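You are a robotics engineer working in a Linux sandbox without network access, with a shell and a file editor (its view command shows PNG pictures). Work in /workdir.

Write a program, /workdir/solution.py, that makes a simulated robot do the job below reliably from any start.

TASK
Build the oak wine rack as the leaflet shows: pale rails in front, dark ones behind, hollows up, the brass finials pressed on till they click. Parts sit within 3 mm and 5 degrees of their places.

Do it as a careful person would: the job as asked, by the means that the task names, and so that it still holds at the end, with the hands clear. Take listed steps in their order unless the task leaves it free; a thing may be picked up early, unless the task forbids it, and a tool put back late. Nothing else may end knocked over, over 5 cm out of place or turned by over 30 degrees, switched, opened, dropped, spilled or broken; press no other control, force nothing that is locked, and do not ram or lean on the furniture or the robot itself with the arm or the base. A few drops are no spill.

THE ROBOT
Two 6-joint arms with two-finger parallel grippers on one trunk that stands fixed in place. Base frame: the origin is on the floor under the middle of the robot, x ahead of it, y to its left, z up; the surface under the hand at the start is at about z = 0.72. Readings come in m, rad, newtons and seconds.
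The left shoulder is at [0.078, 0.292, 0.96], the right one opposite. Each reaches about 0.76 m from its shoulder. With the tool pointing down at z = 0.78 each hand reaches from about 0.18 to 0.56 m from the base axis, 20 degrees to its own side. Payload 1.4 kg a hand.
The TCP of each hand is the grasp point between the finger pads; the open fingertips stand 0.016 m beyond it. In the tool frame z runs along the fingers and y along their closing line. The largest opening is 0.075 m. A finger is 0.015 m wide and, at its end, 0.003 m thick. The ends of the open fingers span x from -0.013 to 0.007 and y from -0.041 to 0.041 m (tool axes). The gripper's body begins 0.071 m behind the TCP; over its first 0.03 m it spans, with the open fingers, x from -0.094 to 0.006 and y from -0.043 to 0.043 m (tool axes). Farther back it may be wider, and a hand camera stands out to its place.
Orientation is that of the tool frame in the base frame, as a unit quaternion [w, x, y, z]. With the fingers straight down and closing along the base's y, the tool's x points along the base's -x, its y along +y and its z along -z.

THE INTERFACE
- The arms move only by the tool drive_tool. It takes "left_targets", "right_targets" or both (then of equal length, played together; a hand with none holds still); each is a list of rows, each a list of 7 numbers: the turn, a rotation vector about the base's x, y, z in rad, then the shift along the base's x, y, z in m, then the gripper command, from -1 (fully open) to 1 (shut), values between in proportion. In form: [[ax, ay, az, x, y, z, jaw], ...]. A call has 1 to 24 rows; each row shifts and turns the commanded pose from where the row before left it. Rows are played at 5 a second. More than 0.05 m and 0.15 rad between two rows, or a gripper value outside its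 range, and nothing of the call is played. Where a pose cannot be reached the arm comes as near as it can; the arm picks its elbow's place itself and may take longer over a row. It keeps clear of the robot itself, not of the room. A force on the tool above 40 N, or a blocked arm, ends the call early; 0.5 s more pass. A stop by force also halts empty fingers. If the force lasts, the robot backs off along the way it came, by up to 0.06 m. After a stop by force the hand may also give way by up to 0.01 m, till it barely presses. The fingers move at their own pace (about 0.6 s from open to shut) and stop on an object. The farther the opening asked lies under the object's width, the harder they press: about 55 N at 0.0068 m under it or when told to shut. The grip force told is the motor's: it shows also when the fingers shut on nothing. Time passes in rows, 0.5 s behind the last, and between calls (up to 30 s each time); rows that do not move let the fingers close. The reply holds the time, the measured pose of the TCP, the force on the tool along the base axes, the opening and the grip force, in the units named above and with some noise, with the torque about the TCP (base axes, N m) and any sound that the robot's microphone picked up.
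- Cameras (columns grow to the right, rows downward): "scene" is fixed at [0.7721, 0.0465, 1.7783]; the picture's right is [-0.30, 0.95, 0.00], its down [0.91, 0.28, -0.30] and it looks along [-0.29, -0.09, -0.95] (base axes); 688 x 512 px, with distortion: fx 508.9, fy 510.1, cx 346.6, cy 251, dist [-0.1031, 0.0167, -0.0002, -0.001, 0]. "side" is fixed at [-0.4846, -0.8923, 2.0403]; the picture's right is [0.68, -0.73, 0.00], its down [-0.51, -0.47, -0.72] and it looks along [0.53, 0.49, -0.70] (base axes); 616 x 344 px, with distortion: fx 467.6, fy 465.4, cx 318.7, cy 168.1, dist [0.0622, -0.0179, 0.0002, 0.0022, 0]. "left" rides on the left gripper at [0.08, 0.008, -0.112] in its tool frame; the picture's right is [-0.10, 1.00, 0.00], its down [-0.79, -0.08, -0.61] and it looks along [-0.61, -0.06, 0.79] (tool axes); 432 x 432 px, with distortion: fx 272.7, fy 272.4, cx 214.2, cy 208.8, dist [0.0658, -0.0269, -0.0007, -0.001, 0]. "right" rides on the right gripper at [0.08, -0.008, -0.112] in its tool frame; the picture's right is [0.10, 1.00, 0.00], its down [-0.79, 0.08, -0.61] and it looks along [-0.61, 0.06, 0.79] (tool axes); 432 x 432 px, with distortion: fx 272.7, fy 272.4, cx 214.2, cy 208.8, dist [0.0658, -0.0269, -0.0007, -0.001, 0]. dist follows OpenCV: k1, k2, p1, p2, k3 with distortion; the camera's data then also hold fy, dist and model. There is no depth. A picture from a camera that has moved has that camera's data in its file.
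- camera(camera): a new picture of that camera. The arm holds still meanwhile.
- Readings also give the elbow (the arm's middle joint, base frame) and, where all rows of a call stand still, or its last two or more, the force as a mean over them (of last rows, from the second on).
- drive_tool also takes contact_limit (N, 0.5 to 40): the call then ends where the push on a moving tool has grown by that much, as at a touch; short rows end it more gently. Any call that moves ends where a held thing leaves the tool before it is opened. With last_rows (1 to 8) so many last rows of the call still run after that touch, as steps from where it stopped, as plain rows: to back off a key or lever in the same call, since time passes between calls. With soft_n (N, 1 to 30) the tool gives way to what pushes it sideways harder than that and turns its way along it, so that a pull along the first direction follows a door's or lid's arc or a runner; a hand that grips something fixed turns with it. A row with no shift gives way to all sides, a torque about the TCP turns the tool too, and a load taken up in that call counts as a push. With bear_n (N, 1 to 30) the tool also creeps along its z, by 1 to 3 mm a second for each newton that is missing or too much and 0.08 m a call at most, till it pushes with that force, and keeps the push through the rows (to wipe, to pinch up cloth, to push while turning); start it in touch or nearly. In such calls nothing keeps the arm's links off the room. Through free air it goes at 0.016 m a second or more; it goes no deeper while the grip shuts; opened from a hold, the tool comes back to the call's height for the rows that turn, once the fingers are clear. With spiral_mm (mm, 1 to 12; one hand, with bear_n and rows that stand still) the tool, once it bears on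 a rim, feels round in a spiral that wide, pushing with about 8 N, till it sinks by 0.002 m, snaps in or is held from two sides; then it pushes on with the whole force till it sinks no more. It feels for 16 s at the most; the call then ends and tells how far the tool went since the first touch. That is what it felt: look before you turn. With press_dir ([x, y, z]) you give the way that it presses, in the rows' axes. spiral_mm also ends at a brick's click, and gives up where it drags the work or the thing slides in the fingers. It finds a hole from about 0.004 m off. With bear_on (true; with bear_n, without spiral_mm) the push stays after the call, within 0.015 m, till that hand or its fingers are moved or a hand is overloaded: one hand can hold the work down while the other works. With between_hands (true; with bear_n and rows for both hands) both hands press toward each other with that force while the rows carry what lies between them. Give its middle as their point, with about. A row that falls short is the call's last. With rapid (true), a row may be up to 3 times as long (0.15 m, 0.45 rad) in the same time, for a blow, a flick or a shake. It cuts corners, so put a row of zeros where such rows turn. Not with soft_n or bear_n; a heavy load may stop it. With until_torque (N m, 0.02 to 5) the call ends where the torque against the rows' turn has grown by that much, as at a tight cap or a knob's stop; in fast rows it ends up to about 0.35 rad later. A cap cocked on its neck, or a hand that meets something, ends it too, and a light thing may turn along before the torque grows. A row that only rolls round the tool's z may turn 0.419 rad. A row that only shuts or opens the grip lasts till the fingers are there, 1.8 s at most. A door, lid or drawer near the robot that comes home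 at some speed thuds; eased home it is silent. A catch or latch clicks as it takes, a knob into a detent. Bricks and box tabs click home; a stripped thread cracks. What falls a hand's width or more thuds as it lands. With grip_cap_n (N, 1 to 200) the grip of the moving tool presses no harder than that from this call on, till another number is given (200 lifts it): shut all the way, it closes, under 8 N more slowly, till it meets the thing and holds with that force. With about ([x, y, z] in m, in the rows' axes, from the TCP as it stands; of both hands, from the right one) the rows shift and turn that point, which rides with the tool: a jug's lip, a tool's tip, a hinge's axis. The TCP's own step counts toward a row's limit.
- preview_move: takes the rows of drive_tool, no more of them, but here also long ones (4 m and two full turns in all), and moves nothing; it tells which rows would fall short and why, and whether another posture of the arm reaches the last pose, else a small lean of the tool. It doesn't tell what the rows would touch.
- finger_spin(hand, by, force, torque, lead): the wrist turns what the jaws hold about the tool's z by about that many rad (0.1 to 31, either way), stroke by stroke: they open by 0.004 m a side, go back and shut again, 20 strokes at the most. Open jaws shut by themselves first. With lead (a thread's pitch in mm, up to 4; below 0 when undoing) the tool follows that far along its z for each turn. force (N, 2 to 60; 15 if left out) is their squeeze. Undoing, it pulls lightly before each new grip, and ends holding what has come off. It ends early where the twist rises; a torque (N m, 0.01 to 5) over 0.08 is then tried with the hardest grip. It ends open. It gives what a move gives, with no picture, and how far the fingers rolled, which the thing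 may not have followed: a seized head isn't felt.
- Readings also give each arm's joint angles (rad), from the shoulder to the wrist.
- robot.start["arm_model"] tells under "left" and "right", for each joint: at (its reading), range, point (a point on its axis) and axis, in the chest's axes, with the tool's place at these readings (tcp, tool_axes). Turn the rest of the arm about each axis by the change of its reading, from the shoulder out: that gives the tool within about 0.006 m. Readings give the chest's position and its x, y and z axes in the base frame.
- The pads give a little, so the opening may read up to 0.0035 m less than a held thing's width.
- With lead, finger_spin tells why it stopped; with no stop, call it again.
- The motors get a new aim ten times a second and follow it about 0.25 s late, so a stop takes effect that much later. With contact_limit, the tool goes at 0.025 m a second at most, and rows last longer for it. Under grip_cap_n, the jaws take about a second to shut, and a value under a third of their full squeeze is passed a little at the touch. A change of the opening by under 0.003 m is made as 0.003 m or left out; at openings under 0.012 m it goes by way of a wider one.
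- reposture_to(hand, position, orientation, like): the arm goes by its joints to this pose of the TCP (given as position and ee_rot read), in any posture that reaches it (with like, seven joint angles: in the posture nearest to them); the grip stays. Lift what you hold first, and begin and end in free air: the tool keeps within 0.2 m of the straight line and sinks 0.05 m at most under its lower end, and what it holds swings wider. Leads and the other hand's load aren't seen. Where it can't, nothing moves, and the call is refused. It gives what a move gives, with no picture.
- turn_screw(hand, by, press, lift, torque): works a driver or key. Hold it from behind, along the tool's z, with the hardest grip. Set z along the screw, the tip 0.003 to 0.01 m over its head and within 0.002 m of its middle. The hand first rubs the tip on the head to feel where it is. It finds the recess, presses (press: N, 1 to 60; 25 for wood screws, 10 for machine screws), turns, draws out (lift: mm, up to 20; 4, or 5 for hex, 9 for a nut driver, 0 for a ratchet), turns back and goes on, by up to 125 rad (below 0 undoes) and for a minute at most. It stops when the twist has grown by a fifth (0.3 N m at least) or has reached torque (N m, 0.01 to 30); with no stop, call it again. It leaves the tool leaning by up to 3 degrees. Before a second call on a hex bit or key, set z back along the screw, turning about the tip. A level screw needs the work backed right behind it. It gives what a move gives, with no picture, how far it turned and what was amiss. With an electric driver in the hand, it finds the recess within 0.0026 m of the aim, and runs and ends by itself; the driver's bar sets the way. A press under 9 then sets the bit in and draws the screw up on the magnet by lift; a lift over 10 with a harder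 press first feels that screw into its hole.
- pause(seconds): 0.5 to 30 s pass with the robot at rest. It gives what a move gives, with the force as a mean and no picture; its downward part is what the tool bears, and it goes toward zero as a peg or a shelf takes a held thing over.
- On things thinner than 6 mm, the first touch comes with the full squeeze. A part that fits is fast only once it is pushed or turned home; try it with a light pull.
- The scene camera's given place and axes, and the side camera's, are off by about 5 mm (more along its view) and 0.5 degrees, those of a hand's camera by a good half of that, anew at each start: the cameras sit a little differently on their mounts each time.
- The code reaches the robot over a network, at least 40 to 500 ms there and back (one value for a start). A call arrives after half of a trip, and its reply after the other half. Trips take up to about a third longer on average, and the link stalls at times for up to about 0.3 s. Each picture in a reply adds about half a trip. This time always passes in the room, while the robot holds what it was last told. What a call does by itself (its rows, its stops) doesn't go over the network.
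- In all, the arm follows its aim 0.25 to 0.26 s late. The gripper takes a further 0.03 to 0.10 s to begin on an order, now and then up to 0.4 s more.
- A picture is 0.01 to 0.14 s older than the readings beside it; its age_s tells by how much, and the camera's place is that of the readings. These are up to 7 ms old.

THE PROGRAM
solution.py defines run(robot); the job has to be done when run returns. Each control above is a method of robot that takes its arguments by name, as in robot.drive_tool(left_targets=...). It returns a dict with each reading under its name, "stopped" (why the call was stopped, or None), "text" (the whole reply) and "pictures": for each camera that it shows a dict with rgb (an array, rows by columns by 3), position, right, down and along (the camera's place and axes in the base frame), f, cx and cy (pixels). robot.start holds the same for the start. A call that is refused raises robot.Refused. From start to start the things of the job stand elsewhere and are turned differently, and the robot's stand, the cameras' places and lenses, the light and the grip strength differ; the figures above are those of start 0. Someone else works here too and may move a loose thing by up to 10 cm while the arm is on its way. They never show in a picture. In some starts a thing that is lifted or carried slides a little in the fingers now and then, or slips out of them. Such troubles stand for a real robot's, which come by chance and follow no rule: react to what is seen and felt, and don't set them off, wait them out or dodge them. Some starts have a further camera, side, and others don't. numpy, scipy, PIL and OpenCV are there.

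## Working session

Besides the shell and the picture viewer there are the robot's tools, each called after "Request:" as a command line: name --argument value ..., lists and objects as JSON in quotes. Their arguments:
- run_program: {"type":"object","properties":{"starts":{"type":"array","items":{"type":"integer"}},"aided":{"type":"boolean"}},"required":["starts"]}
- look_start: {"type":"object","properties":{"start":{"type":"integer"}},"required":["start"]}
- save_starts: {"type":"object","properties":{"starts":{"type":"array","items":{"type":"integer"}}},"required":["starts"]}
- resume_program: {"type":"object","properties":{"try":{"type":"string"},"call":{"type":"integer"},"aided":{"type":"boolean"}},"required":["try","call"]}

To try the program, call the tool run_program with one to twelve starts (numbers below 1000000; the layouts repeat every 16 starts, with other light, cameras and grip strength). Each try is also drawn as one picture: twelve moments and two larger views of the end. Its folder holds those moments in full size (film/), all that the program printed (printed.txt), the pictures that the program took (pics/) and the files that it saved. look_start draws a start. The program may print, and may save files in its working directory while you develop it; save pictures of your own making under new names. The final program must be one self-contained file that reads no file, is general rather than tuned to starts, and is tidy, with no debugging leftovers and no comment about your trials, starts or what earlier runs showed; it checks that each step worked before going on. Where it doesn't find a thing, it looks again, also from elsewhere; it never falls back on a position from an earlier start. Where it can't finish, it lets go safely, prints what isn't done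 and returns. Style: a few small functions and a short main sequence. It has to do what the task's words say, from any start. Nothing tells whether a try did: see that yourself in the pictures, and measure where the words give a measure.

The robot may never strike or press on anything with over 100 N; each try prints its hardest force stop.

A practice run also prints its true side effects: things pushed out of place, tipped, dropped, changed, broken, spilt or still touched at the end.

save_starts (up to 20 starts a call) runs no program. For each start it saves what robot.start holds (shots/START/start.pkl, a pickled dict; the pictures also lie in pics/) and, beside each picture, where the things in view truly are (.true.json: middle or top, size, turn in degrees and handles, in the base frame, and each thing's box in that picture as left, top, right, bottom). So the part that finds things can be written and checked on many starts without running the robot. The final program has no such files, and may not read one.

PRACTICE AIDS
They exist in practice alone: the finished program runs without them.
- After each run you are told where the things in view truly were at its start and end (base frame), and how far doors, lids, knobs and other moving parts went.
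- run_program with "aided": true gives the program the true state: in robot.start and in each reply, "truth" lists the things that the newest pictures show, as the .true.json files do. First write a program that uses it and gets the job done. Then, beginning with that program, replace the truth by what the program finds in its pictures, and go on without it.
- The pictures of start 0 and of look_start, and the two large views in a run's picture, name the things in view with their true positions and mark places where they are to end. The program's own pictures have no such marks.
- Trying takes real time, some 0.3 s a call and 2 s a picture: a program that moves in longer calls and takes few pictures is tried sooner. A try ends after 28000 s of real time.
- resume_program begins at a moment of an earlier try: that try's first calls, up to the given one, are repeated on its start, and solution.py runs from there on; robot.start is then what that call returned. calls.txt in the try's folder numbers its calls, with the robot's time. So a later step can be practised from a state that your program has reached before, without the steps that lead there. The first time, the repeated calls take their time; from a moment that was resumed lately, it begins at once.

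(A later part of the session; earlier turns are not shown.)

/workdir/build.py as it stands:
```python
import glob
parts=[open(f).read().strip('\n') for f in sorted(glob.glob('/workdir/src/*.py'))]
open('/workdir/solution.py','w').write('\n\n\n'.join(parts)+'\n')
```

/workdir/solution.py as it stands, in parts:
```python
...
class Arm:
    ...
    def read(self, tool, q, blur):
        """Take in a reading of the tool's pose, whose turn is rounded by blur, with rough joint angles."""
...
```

```bash
cd /workdir && cat src/h_search.py src/h_rig.py
```

```text
# ---------------------------------------------------------------- finding things

CELL = 3 * MM
GRID = np.moveaxis(np.mgrid[-0.4:0.4:CELL, -0.7:0.7:CELL, 0:1][..., 0], 0, -1)
TO_TINT = np.array([[1 / 3, 1 / 3, 1 / 3], [1, -1, 0], [0, 1, -1]], np.float32)
TINTS = {"grey": [(1.0, 0.0, 0.0), (0.3, 0.02, 0.02)], "green": [(0.64, -0.068, 0.24), (0.22, 0.02, 0.07)],
         "pale": [(1.15, 0.178, 0.192), (0.34, 0.028, 0.03)], "dark": [(0.57, 0.209, 0.169), (0.23, 0.045, 0.05)],
         "oak": [(0.68, 0.281, 0.307), (0.24, 0.045, 0.05)], "brass": [(0.76, 0.171, 0.425), (0.35, 0.05, 0.11)]}
RAIL_RESTS = {0: [0], 90: [0, 180], 180: [0]}
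RESTS = {"dark rail": RAIL_RESTS, "pale rail": RAIL_RESTS, "post": {0: [0], 90: [0, 180]}, "tie": {0: [0], 90: [0]},
         "finial": {0: [0], 90: range(0, 360, 45), 180: [0]}}
ROLLS = {"dark rail": range(0, 360, 45), "pale rail": range(0, 360, 45), "tie": range(0, 180, 30)}


def off_mat(points):
    """How far points in the base's frame lie beyond the mat's edge."""
    return (np.abs(points[..., :2] + [0.045, 0]) - [0.165, 0.374]).max(-1)


def density(tint, usual, deviation):
    return (1 + (((tint - usual) / deviation) ** 2).sum(-1) / 8) ** -5.5 / np.prod(deviation)


def likenesses(view, base):
    """How likely each pixel has each colour of the kit; the mat tells the light's tint, the table the background."""
    eye, shown = apply(inv(base.pose), view.pose[:3, 3]), view.free > 0
    rays = view.rays(np.argwhere(view.free >= 0)[:, ::-1] * 1.0).reshape(view.rgb.shape) @ base.pose[:3, :3]
    outside = off_mat(eye + rays * eye[2] / np.maximum(-rays[..., 2:], 0.01))
    rgb = cv2.GaussianBlur(view.rgb.astype(np.float32), (0, 0), 0.7)
    mat = np.vstack([rgb[shown & (outside < 0)], PALETTE["grey"]])
    warmth = (mat[:, 0] - mat[:, 2]) / (mat.mean(1) + 30)
    tint = rgb / np.median(mat[warmth < np.percentile(warmth, 12) + 0.05], 0) @ TO_TINT.T
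    table = np.vstack([tint[shown & (0.02 < outside) & (outside < 0.12)], TINTS["grey"][0]])
    usual = np.median(table, 0)
    background = density(tint, usual, np.median(np.abs(table - usual), 0) + (0.1, 0.02, 0.02)) * (outside > 0)
    densities = {colour: density(tint, *TINTS[colour]) for colour in TINTS}
    total = sum(densities.values()) + background + 10
    return {colour: (share / total).astype(np.float32) for colour, share in densities.items()}


class Record(View):
    """A view that is kept for the search, with its camera fixed where it was."""

    def __init__(self, view, base):
        vars(self).update(vars(view), camera=self, likeness=likenesses(view, base), clue=None)
        self.free = cv2.erode(view.free, np.ones((9, 9)))

    def motion(self):
        return 0

    def seek(self, shape, known):
        """Mark the pixels that may show an unknown thing of this shape's colour, and those that can tell at all."""
        colour = shape.solids[0].colour
        telling = np.pad(self.blot(self.free.astype(np.float32), known, colour)[1:-1, 1:-1], 1)
        self.clue = np.dstack([self.likeness[colour] * telling, telling])

    def sharpness(self, shape, T):
        """How large and how fully it would show a shape."""
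        points = apply(T, spine(shape, 0.01))
        return self.shows(self.project(points)).mean() ** 2 / np.linalg.norm(points.mean(0) - self.pose[:3, 3])


def scan(view, likeness, points, yaws, around, width):
    """Poses near a place at which the points, turned by some yaw, lie on patches of that width; the best first."""
    cells = GRID + around

    @functools.lru_cache(None)
    def layer(height):
        pixels = view.project(cells.reshape(-1, 3) + Z * height)
        image = view.sample(likeness, pixels.reshape(*cells.shape[:2], 2))
        image *= view.shows(pixels, 0).reshape(image.shape)
        return cv2.GaussianBlur(image, (0, 0), 1.7) - cv2.GaussianBlur(image, (0, 0), width / CELL)

    scores = np.array([sum(np.roll(layer(round(z, 3)), (-round(x / CELL), -round(y / CELL)), (0, 1))
                           for x, y, z in points @ turn(Z * yaw).T) for yaw in yaws]) / len(points)
    best = scores.max(0)
    peaks = np.argwhere((best >= cv2.dilate(best, np.ones((11, 11)))) & (best > 0.1))
    peaks = peaks[np.argsort(-best[tuple(peaks.T)])]
    return [pose(cells[i, j], turn(Z * yaws[scores[:, i, j].argmax()])) for i, j in peaks]


def find_base(rig, view):
    """Find the base board by its colour and fit the mat round it; it then fixes the frame for all else."""
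    red, green, blue = np.moveaxis(view.rgb.astype(np.float32), 2, 0)
    greenness = np.clip(20 * (green - np.maximum(red, blue)) / (green + 30), 0, 1)
    points = np.array(list(itertools.product(np.linspace(-92, 92, 9), np.linspace(-117, 117, 11), [16]))) * MM
    for T in scan(view, greenness, points, np.arange(-60, 61, 2) * DEG, WORKPLACE, 0.15)[:3]:
        rig.base.reset(T, spread([5 * MM, 5 * MM, 0], [0, 0, 1.5 * DEG]))
        if (support(best_fit(rig.belief, [view], [rig.base], doubts=[(rig.base.slot, RESTING)])) or 0) > 0.55:
            rig.belief.fix(rig.base.slot)
            return True
    return False


def at_rest(shape, tilt):
    """The pose of a shape that lies on level ground with its middle over the origin, tipped about its x."""
    T = pose(R=turn(X * tilt * DEG)) @ pose(-shape.bounds.mean(0))
    return raised(T, -apply(T, shape.edges[:, :3])[:, 2].min())


def floor_under(rig, shape, T):
    """The height of the highest of table, mat and board under a shape."""
    points = apply(T, spine(shape, 0.004)) * [1, 1, 0] + 2 * Z
    return max(2 - min(cast([rig.base], point, -Z[None])[0][0] for point in points), rig.base.pose[2, 3] - 0.018)


def within_reach(rig, T):
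    """Whether a place lies over the table, near enough for a hand."""
    far = min(np.linalg.norm(T[:3, 3] - arm.foot[:3, 3]) for arm in rig.arms)
    return far < 0.75 and apply(inv(rig.base.pose), T[:3, 3])[0] > -0.245


def plausible(rig, shape, T):
    """Whether a part could lie there: within reach, on something and not in it."""
    skin, bones = apply(T, shape.skin), apply(T, np.vstack([shape.edges[::4, :3], spine(shape, 0.01)]))
    ground = skin[:, 2].min() - rig.base.pose[2, 3] + 0.018
    borne = -0.01 < ground and min(ground, clearance(rig.known(), skin)) < 0.01
    return within_reach(rig, T) and borne and clearance(rig.known(), bones) > -0.004


def patches(rig, record, kind, count):
    """Rough poses in which a part would cover unexplained patches of its colour."""
    shape, eye, origin, found = SHAPES[kind], record.pose[:3, 3], rig.base.pose[:3, 3], []
    for tilt in (0, 90) if kind == "post" else (0,):
        points = apply(at_rest(shape, tilt), spine(shape, 0.022))
        yaws = np.arange(0, np.pi, CELL / (np.abs(points[:, :2]).max() + 0.001))
        peaks = (T @ at_rest(shape, tilt) for T in scan(record, record.clue[..., 0], points, yaws, origin, 0.02))
        for T in itertools.islice((T for T in peaks if within_reach(rig, T)), count):
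            rise = floor_under(rig, shape, T) - origin[2]
            found.append(pose((eye - T[:3, 3]) * rise / (eye[2] - T[2, 3])) @ T)
    return found


def fullness(records, shape, poses):
    """For each pose, how much of the shape would lie on its colour, as far as the pictures can tell."""
    points = carry(poses, shape.skin[::len(shape.skin) // 40 + 1])
    clues = sum(record.sample(record.clue, record.project(points).reshape(len(poses), -1, 2)) for record in records)
    return clues[..., 0].mean(1) / (clues[..., 1].mean(1) + 0.5)


def resting_ways(rig, kind, T):
    """The poses in which a part can rest on level ground at about this place."""
    shape = SHAPES[kind]
    x, y, _ = apply(T, shape.bounds.mean(0))
    ground = pose([x, y, floor_under(rig, shape, T)], turn(Z * np.arctan2(T[1, 0], T[0, 0])))
    return [ground @ pose(R=turn(Z * yaw * DEG)) @ at_rest(shape, tilt)
            for tilt, yaws in RESTS[kind].items() for yaw in yaws]


def swung(shape, T, angle):
    """A pose turned about the shape's middle, in its own axes."""
    middle = pose(shape.bounds.mean(0))
    return T @ middle @ pose(R=turn(angle)) @ inv(middle)


def tipped_ways(kind, T):
    """Poses in which a part that seems to rest here would be tipped a little, as over the mat's edge."""
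    shape = SHAPES[kind]
    sizes = np.ptp(shape.bounds, axis=0)
    axes = np.eye(3)[np.argsort(np.abs(T[2, :3]))[:2]]
    return [T] + [swung(shape, T, sign * axis * min(0.35, 0.022 / (sizes * (1 - axis)).max()))
                  for axis in axes for sign in (1, -1)]


def leaning_ways(rig, kind, T):
    """Poses round this one, at any height and slant, in which a part would match its colour in all pictures."""
    shape, poses = SHAPES[kind], T[None]
    longest = np.ptp(shape.bounds, axis=0).argmax()
    sight, swing = unit(rig.records[-1].pose[:3, 3] - T[:3, 3]), 0.04 / np.abs(shape.bounds).max()
    for size in (1, 0.7, 0.5, 0.3, 0.2, 0.1, 0.05):
        noise, more = rig.random.normal(size=(1200, 7)) * size, poses[np.arange(1200) % len(poses)]
        more[:, :3, 3] += 0.015 * noise[:, :3] + 0.04 * noise[:, 6:] * sight
        more[:, :3, :3] = Rotation.from_rotvec(swing * noise[:, 3:6]).as_matrix() @ more[:, :3, :3]
        poses = np.vstack([poses, more[more[:, 2, 3] > TABLE - 0.01]])
        broadside = np.linalg.norm(np.cross(poses[:, :3, longest], sight), axis=1)
        poses = poses[np.argsort(-fullness(best_records(rig, shape, poses[0], 5), shape, poses) * broadside)[:20]]
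    return [swung(shape, poses[0], X * roll * DEG) for roll in ROLLS.get(kind, (0, 180))]


def best_records(rig, shape, T, count):
    return sorted(rig.records, key=lambda record: -record.sharpness(shape, T))[:count]


def fit_alone(part, views, known):
    """Fit one part among the known things; returns how well its edges agree."""
    edges = fit(part.belief, views, lambda view, _: Edges(view, [part], 2, known), (7, 4, 2.5, 2))
    weights = [np.where(e.shading, 0.5, 1) * min(1, 60 / (len(e.shading) + 1)) for e in edges]
    return sum(e.hits() @ weight for e, weight in zip(edges, weights)) / (sum(map(np.sum, weights)) + 4)


@dataclass
class Finding:
    pose: np.ndarray
    doubt: np.ndarray
    agreement: float
    score: float


def try_pose(rig, kind, T, resting):
    """Fit a part to the best pictures from a guessed pose; the likelier ways to lie score a little higher."""
    shape = SHAPES[kind]
    swing = min(0.3, 4 * MM / np.abs(shape.bounds).max())
    doubt = spread([3 * MM, 3 * MM, 0.3 * MM], [0.003, 0.003, swing])
    if not resting:
        doubt = spread(3 * MM, [0.2 if kind in ROLLS else swing, swing, swing], T[:3, :3])
    part, records = Frame(Belief(1), T, doubt, None, kind, shape), best_records(rig, shape, T, 3)
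    agreement = fit_alone(part, records, rig.known())
    agreement *= min(1, fullness(records, shape, part.pose[None])[0] / 0.25)
    return Finding(part.pose, doubt, agreement, agreement + resting * (0.06 + 0.04 * (T[2, 2] > 0.9)))


def examine(rig, kind, T):
    """The best way for a part to rest at about this pose and, unless that is convincing, to lean there."""
    found = [max((try_pose(rig, kind, way, True) for way in resting_ways(rig, kind, T)), key=score_of)]
    if found[0].agreement < 0.78 and len(rig.records) > 1:
        ways = leaning_ways(rig, kind, T) + tipped_ways(kind, found[0].pose)
        found.append(max((try_pose(rig, kind, way, False) for way in ways), key=score_of))
    return found


def look_alikes(rig, part):
    """Other poses in which a part would show much the same edges: end for end, shifted lengthwise or rolled over."""
    if part.kind == "finial":
        ways = [] if part.carrier else resting_ways(rig, part.kind, part.pose)
        return [T for T in ways if T[:3, 2] @ part.pose[:3, 2] < 0.5]
    sizes = np.ptp(part.shape.bounds, axis=0)
    shifted = [part.pose @ pose(sizes * (sizes == sizes.max()) * 0.04 * k) for k in range(-10, 11) if k]
    return shifted + [swung(part.shape, part.pose, X * roll * DEG) for roll in (90, 180, 270) if "rail" in part.kind]


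def adopt_rival(rig, views, part):
    """Take the look-alike pose of a part that close views clearly favour, if any; returns whether there is one."""
    records = [Record(view, rig.base) for view in views]
    others = [still(other) for other in [rig.base] + rig.parts if other is not part]
    doubt = spread([2 * MM, 2 * MM, (2 if part.carrier else 0.5) * MM], [0.01, 0.01, 0.2])
    trials = [Frame(Belief(1), T, doubt, None, part.kind, part.shape) for T in [part.pose] + look_alikes(rig, part)]
    scores = np.array([fit_alone(trial, records, others) for trial in trials])
    same = np.array([np.abs(gap(trial.pose, part.pose) / np.repeat([4 * MM, 0.5], 3)).max() < 1 for trial in trials])
    upright = np.array([trial.pose[2, 2] > 0.9 for trial in trials])
    best = np.argmax(scores + 0.08 * same + 0.05 * upright / len(views))
    if not same[best]:
        part.reset(part.local @ inv(part.pose) @ trials[best].pose, doubt, part.carrier)
    return not same[best]


def find_parts(rig, view, kind):
    """Settle anew where the lost parts of a kind lie, and the unchecked ones that the newest picture shows."""
    shape, newest = SHAPES[kind], rig.records[-1]
    doubted = [part for part in rig.unchecked if part.kind == kind and newest.sharpness(shape, part.pose) > 1]
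    lost = [part for part in rig.lost if part.kind == kind]
    if not doubted + lost:
        return
    newest.seek(shape, rig.known())
    spots = patches(rig, newest, kind, len(lost) + 1) + [part.pose for part in doubted]
    for part in doubted:
        rig.lose(part)
    for record in rig.records:
        record.seek(shape, rig.known())
    findings = sorted((found for T in spots for found in examine(rig, kind, T)), key=score_of, reverse=True)
    fitting = (found for found in findings if found.agreement > 0.55 and plausible(rig, shape, found.pose))
    for part, found in zip(doubted + lost, fitting):
        part.reset(found.pose, found.doubt)
        fit_alone(part, [view], rig.known())
        rig.lost.remove(part)
        rig.parts.append(part)
        if len(rig.records) < 2 or max(record.sharpness(shape, part.pose) for record in rig.records) < 2:
            rig.unchecked.append(part)
# ---------------------------------------------------------------- both arms and the cameras

TABLE = 0.72
WORKPLACE = np.array([0.5, 0, TABLE + 18 * MM])
RESTING = spread([2 * MM, 2 * MM, 0], [0, 0, 0.02])
CREEPING = spread([0.2 * MM, 0.1 * MM, 0.2 * MM], np.array([0.1, 0.3, 0.1]) * DEG)
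SLIPPING = spread([2 * MM, 0.2 * MM, 2 * MM], np.array([0.5, 3, 0.5]) * DEG)
REACH = np.array([1.0, 1.0, 0.8, 0.5, 0.4, 0.3])


class Trouble(Exception):
    """A step did not go as planned; that may put a part's place in doubt."""

    def __init__(self, why, part=None):
        super().__init__(why)
        self.part = part


class Impasse(Exception):
    """The job cannot go on."""


def still(part):
    """A part as a thing that stays where it is now believed to be."""
    return Thing(part.kind, part.shape, part.pose)


def apart(a, b):
    """The distance between joint angles, each weighted by how much of the arm it moves."""
    return np.linalg.norm((a - b) * REACH, axis=-1)


def between(a, b, step):
    """Rows of joint angles from a to b."""
    return np.linspace(a, b, int(apart(a, b) / step) + 2)


def find_path(start, goal, free, random):
    """Joint waypoints from start to goal whose legs are all free, by growing a tree from each end."""
    if free(start, goal):
        return [start, goal]
    trees = [[[start]], [[goal]]]
    for k in range(400):
        grown, other = trees[k % 2], trees[1 - k % 2]
        wish = start + (goal - start) * random.uniform(-0.1, 1.1)
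        wish += random.normal(size=6) * (0.1 + k / 400) / REACH ** 0.5
        wish = np.clip(wish, LIMITS[0] + 0.15, LIMITS[1] - 0.15)
        branch = min(grown, key=lambda path: apart(path[-1], wish))
        tip = branch[-1] + (wish - branch[-1]) * min(1, random.uniform(0.1, 0.6) / apart(branch[-1], wish))
        if free(branch[-1], tip):
            grown.append(branch + [tip])
            partner = min(other, key=lambda path: apart(path[-1], tip))
            if free(partner[-1], tip):
                return shorten((grown[-1] + partner[::-1])[::-1 if k % 2 else 1], free)
    return None


def shorten(path, free):
    """The path without the waypoints that can be skipped."""
    if len(path) < 3:
        return path
    onward = next((k for k in range(len(path) - 1, 1, -1) if free(path[0], path[k])), 1)
    return [path[0]] + shorten(path[onward:], free)


def improve(path, free, hazard, random):
    """Bend a joint path bit by bit so that it stays free and gathers less hazard on its way."""
    def cost(*points):
        return sum(apart(a, b) * hazard(np.linspace(a, b, 9)[1::2]).mean() for a, b in zip(points, points[1:]))

    for longest, size in ((1.0, 0.25), (0.4, 0.12), (0.25, 0.06)):
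        path = [point for a, b in zip(path, path[1:]) for point in between(a, b, longest)[:-1]] + path[-1:]
        for k in random.permutation(list(range(1, len(path) - 1)) * 40):
            a, old, b = path[k - 1:k + 2]
            new = old + ((a + b) / 2 - old) * random.uniform() ** 2 + random.normal(size=6) * size * random.uniform()
            if margin(new) > 0.1 and cost(a, new, b) < cost(a, old, b) and free(a, new) and free(new, b):
                path[k] = new
    return path


def paced(path, speed):
    """A joint path cut into rows that start and end gently."""
    fine = np.vstack([between(a, b, 0.004) for a, b in zip(path, path[1:])])
    tools = link_poses(fine)[6]
    shifts = np.linalg.norm(np.diff(tools[:, :3, 3], axis=0), axis=1)
    turns = Rotation.from_matrix(tools[1:, :3, :3] @ tools[:-1, :3, :3].transpose(0, 2, 1)).magnitude()
    gone = np.r_[0, np.cumsum(np.maximum(shifts, turns / 3))]
    count = int(1.3 * gone[-1] / (0.2 * speed)) + 1
    share = np.arange(1, count + 1) / count
    share -= 0.3 * np.sin(2 * np.pi * share) / (2 * np.pi)
    return np.stack([np.interp(share * gone[-1], gone, column) for column in fine.T], 1)


class Rig:
    """The robot with all that it believes about itself and the kit."""

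    def __init__(self, robot):
        self.robot, self.belief, self.random = robot, Belief(32), np.random.default_rng(0)
        self.arms = [Arm(self.belief, robot.start, side) for side in ("left", "right")]
        self.overhead = Frame(self.belief, View(robot.start["pictures"]["scene"]).pose, spread(6 * MM, 0.6 * DEG))
        chest = pose(robot.start["chest position"])
        self.fixtures = [Thing("stand", STAND, chest), Thing("stand", STAND, chest, berth=0.01, as_read=True)]
        self.base = Frame(self.belief, pose(-Z), np.zeros((6, 6)), None, "base", BASE)
        self.lost = [Frame(self.belief, pose(), RESTING, None, kind, SHAPES[kind])
                     for kind, count in COUNTS.items() for _ in range(count)]
        self.parts, self.unchecked, self.records, self.seats = [], [], [], rack_seats()
        self.reply, self.snapped, self.vacated = robot.start, False, None

    def other(self, arm):
        return self.arms[arm is self.arms[0]]

    def obstacles(self, arm=None, but=()):
        """All that an arm must keep clear of; with no arm given, all but the arms."""
        carriers = (None, self.other(arm)) if arm else (None,)
        parts = [part for part in self.parts if part not in but and part.carrier in carriers]
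        return [still(part) for part in [self.base] + parts] + self.fixtures + (self.other(arm).bulk() if arm else [])

    def known(self):
        return [still(part) for part in [self.base] + self.parts]

    def loose(self, kind=None):
        """The known parts that are neither held nor fitted."""
        fitted = [seat.part for seat in self.seats]
        return [part for part in self.parts if part not in fitted and not part.carrier and kind in (None, part.kind)]

    def lose(self, part):
        self.parts.remove(part)
        self.unchecked = [other for other in self.unchecked if other is not part]
        self.lost.append(part)
        part.reset(part.pose, RESTING)

    def order(self, control, **arguments):
        """Make a move and take in its readings; returns why it ended early, if it did."""
        try:
            reply = self.reply = control(**arguments)
        except self.robot.Refused as refusal:
            return str(refusal)
        self.snapped |= "snap" in str(reply.get("heard"))
        why = reply["stopped"] or next((name for name in reply if "out of reach" in name), None)
        for arm in self.arms:
            arm.read(read_pose(reply, arm.side), arm.angles(reply[arm.side + "_joint angles"]), 0.0007)
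            arm.opening = reply[arm.side + "_gripper_width"]
            if arm.held and arm.opening < max(arm.grip.width - 0.008, 0.004):
                self.lose(arm.held)
                arm.held, why = None, "the part has slipped out of the fingers"
        return why

    def drive(self, arm, aims, opening=None, rest=2, rapid=False):
        """Aim at rows of joint angles, then rest for some rows."""
        arm.asked = arm.asked if opening is None else opening
        commands = [np.clip(aim + arm.brace(aim), LIMITS[0] + 0.002, LIMITS[1] - 0.002) for aim in aims]
        tools = link_poses(np.vstack([arm.command] + commands + commands[-1:] * rest))[6]
        rows = []
        for a, b in zip(tools, tools[1:]):
            shift, angle = np.split(gap(b, a), 2)
            count = int(max(np.linalg.norm(shift) / 0.049, np.linalg.norm(angle) / 0.148) / (3 if rapid else 1)) + 1
            rows += [[*(angle / count).tolist(), *(shift / count).tolist(), max(1 - arm.asked / 0.0375, -1.0)]] * count
        for k in range(0, len(rows), 24):
            if why := self.order(self.robot.drive_tool, **{arm.side + "_targets": rows[k:k + 24]}, rapid=rapid):
                self.anchor(arm)
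                raise Trouble(why)
        arm.aim, arm.command = aims[-1], commands[-1]

    def follow(self, arm, path, speed, opening=None):
        """Go along joint waypoints, leading each joint by what its friction holds it back."""
        rows, lead, aims = paced([arm.q, *path], speed), np.clip(arm.aim - arm.q, -2.5 * LAG, 2.5 * LAG), []
        for a, b in zip(np.vstack([arm.q, rows]), rows):
            lead = lead + (arm.lag(np.sign(b - a)) - lead) * np.clip(np.abs(b - a) / 0.003, 0, 1)
            aims.append(b + lead)
        self.drive(arm, aims, opening)

    def slide(self, arm, goal, speed=0.06, free=True):
        """Go in a straight line to a true pose of the tool."""
        tool, before = arm.pose, arm.q
        path = arm.joints_for(np.array([nudge(tool, share * gap(goal, tool)) for share in np.linspace(0.2, 1, 5)]))
        if margin(path).min() < 0:
            raise Trouble("out of reach")
        self.follow(arm, path, speed)
        if free:
            arm.learn_lags(before)

    def step(self, arm, change, free=True):
        """Turn some joints a little, and leave the others stuck."""
        lead, lag, before = arm.aim - arm.q, arm.lag(np.sign(change)), arm.q
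        self.drive(arm, [arm.aim + change + np.where(lag * lead >= 0.6 * lag ** 2, 0, 0.9 * lag - lead)])
        if free:
            arm.learn_lags(before)

    def settle(self, arm, errors, tolerance):
        """Shrink errors, given with their slopes by the joints, by the few joints whose jerks cost least."""
        for _ in range(10):
            error, J = errors()
            if np.linalg.norm(error) < tolerance or arm.strained():
                break
            plans = []
            for used in itertools.product((0, 1), repeat=6):
                change = np.linalg.solve((J * used).T @ (J * used) + 0.03 ** 2 * np.eye(6), (J * used).T @ error)
                jerks = J * used * JERK * np.where(change * (arm.aim - arm.q) > 0, 1, 1.5)
                plans.append((((error - J @ change) ** 2).sum() + (jerks ** 2).sum(), change))
            cost, change = min(plans, key=lambda plan: plan[0])
            if cost > 0.85 * error @ error:
                break
            self.step(arm, np.where(np.abs(change) > 1e-6, change, 0))
        return np.linalg.norm(errors()[0])

    def settle_at(self, arm, goal, tolerance=0.0018):
        weights = np.repeat([1, 0.06], 3)

        def errors():
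            return gap(goal, arm.pose) * weights, arm.jacobian(arm.pose[:3, 3]) * weights[:, None]

        return self.settle(arm, errors, tolerance)

    def anchor(self, arm):
        """Command the arm by an absolute pose, so that its command is known again."""
        q = np.clip(arm.q, LIMITS[0] + 0.02, LIMITS[1] - 0.02)
        tool = arm.foot @ link_poses(q)[6, 0]
        quaternion = np.roll(Rotation.from_matrix(tool[:3, :3]).as_quat(), 1)
        self.order(self.robot.reposture_to, hand=arm.side, position=tool[:3, 3].tolist(),
                   orientation=quaternion.tolist(), like=list(self.reply[arm.side + "_joint angles"]))
        arm.aim = arm.command = q

    def hazard(self, shape, poses):
        """How bad a fall would be from each pose: high up, near the mat's edge, into the rack, onto what can tip."""
        to_base, points = inv(self.base.pose), spine(shape, 0.08)
        points = carry(to_base @ poses, points).reshape(len(poses), -1, 3)
        level = points[..., :2]
        outside = np.linalg.norm(np.maximum(np.abs(level - [-0.03, 0]) - [0.1, 0.28], 0), axis=2)
        inside = np.clip(([0.1, 0.15] - np.abs(level)).min(2) / 0.04, 0, 1) * (points.shape[1] < 3)
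        tippy = [apply(to_base, part.pose[:3, 3])[:2] for part in self.loose() if part.kind in ("post", "finial")]
        crowded = sum(np.exp(-((level - spot) ** 2).sum(2) / 0.05 ** 2) for spot in tippy)
        return ((0.5 + points[..., 2] / 0.1) * (1 + outside / 0.05 + inside + crowded)).mean(1)

    def plan(self, arm, goal, opening):
        """Joint waypoints that keep the arm and its load clear of everything, and the load low over the mat."""
        things, ends, load = self.obstacles(arm), np.array([arm.q, goal]), arm.held
        rooms = np.array([arm.room(end, opening, things, load) for end in ends]) - 0.002

        def free(growth, a, b):
            rows = between(a, b, 0.03)
            spare = (rooms + growth * apart(rows[:, None], ends)).min(1, keepdims=True)
            ample = 0.015 + growth / 8 * (1 + len(arm.shunned))
            return arm.room(rows, opening, things, load, np.minimum(spare, ample)) > 0

        def hazard(rows):
            return self.hazard(load.shape, arm.links(rows)[6] @ load.local)

        for clear in (functools.partial(free, growth) for growth in (0.1, 0.03, 0)):
            if path := find_path(arm.q, goal, clear, self.random):
                return improve(path, clear, hazard, self.random) if load else path
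        raise Trouble("no free way")

    def travel(self, arm, goal, opening=None):
        """Go to joint angles, gently with a load."""
        if margin(goal) < 0:
            raise Trouble("out of reach")
        path = self.plan(arm, goal, max(arm.opening, opening or 0))
        arm.lags = (arm.lags + LAG) / 2
        self.follow(arm, path[1:], 0.1 if arm.held else 0.18, opening)
        if arm.strained():
            raise Trouble(f"the {arm.side} arm is held back")

    def view(self, name):
        """A new picture, with what the robot covers in it masked."""
        view = View(self.robot.camera(camera=name)["pictures"][name], self.overhead)
        for arm in self.arms:
            if arm.side == name:
                arm.read(view.pose @ inv(arm.mount), arm.q, 0.0002)
                view.camera = arm.camera
        view.pose = view.camera.pose
        view.blot(view.free, [thing for arm in self.arms for thing in arm.body()[-1 if arm.side == name else 0:]])
        return view

    def look(self, names, watched=()):
        """Take pictures and correct the belief by them; returns the edges that were sought."""
        return self.study([self.view(name) for name in names], watched)

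    def study(self, views, watched=()):
        for part in watched:
            part.loosen(CREEPING if part.carrier else RESTING / 100)
        cameras = [view.camera for view in views]
        doubts = [(arm.drift, np.diag(DRIFT ** 2)) for arm in self.arms if arm.camera in cameras]
        doubts += [(part.slot, SLIPPING if part.carrier else RESTING) for part in watched]
        return best_fit(self.belief, views, [self.base] + self.parts, watched, doubts, 4 if watched else 8)

    def find_fingers(self, arm, picture):
        """Learn how a hand's camera sits from where it shows the fingers."""
        view = View(picture, arm.camera)
        fit(self.belief, [view], lambda view, _: FingerEdges(view, arm), (20, 14, 10, 7, 5, 3, 2, 2, 2))
```

```bash
cd /workdir && python3 build.py && cp -r src src_029 && wc -l solution.py && awk 'length>120' solution.py | wc -l && python3 - <<'E'
import ast,re
s=open('solution.py').read();t=ast.parse(s)
names=[n.name for n in ast.walk(t) if isinstance(n,(ast.FunctionDef,ast.ClassDef))]
names+=[x.id for n in t.body if isinstance(n,ast.Assign) for tg in n.targets for x in ast.walk(tg) if isinstance(x,ast.Name)]
print([n for n in set(names) if len(re.findall(r'\b'+n+r'\b',s))<2])
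E
head -30 solution.py; grep -n "open(\|pickle\|truth\|print(" solution.py
```

```text
2266 solution.py
0
['run']
"""Builds the oak wine rack: three tiers of rails on posts, two side ties and four finials.

The arms are soft and their readings are some degrees off, so every pose comes from the pictures:
a model of the kit is fitted to the edges that the cameras show, and the same fit calibrates the arms.
"""
import contextlib
import functools
import itertools
import operator
from dataclasses import dataclass, field, replace

import cv2
import numpy as np
from scipy.spatial import ConvexHull
from scipy.spatial.transform import Rotation

# ---------------------------------------------------------------- geometry

X, Y, Z = np.eye(3)
DOWN = np.diag([-1.0, 1.0, -1.0])
MM, DEG = 0.001, np.pi / 180
first, cost_of, score_of = operator.itemgetter(0), operator.attrgetter("cost"), operator.attrgetter("score")


def unit(v):
    return v / (np.linalg.norm(v, axis=-1, keepdims=True) + 1e-12)


def turn(w):
    """Rotation matrix of a rotation vector."""
781:    """What is known of one arm: its command, its reading, and how both differ from the truth."""
1983:    """Find the kit, and learn how the arms' readings differ from the truth."""
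2236:            print(f"{seat.kind}, tier {seat.tier + 1}: {trouble}")
2263:        print(trouble)
2266:    print("Not done: " + ", ".join(undone) if undone else "The rack is built.")
```

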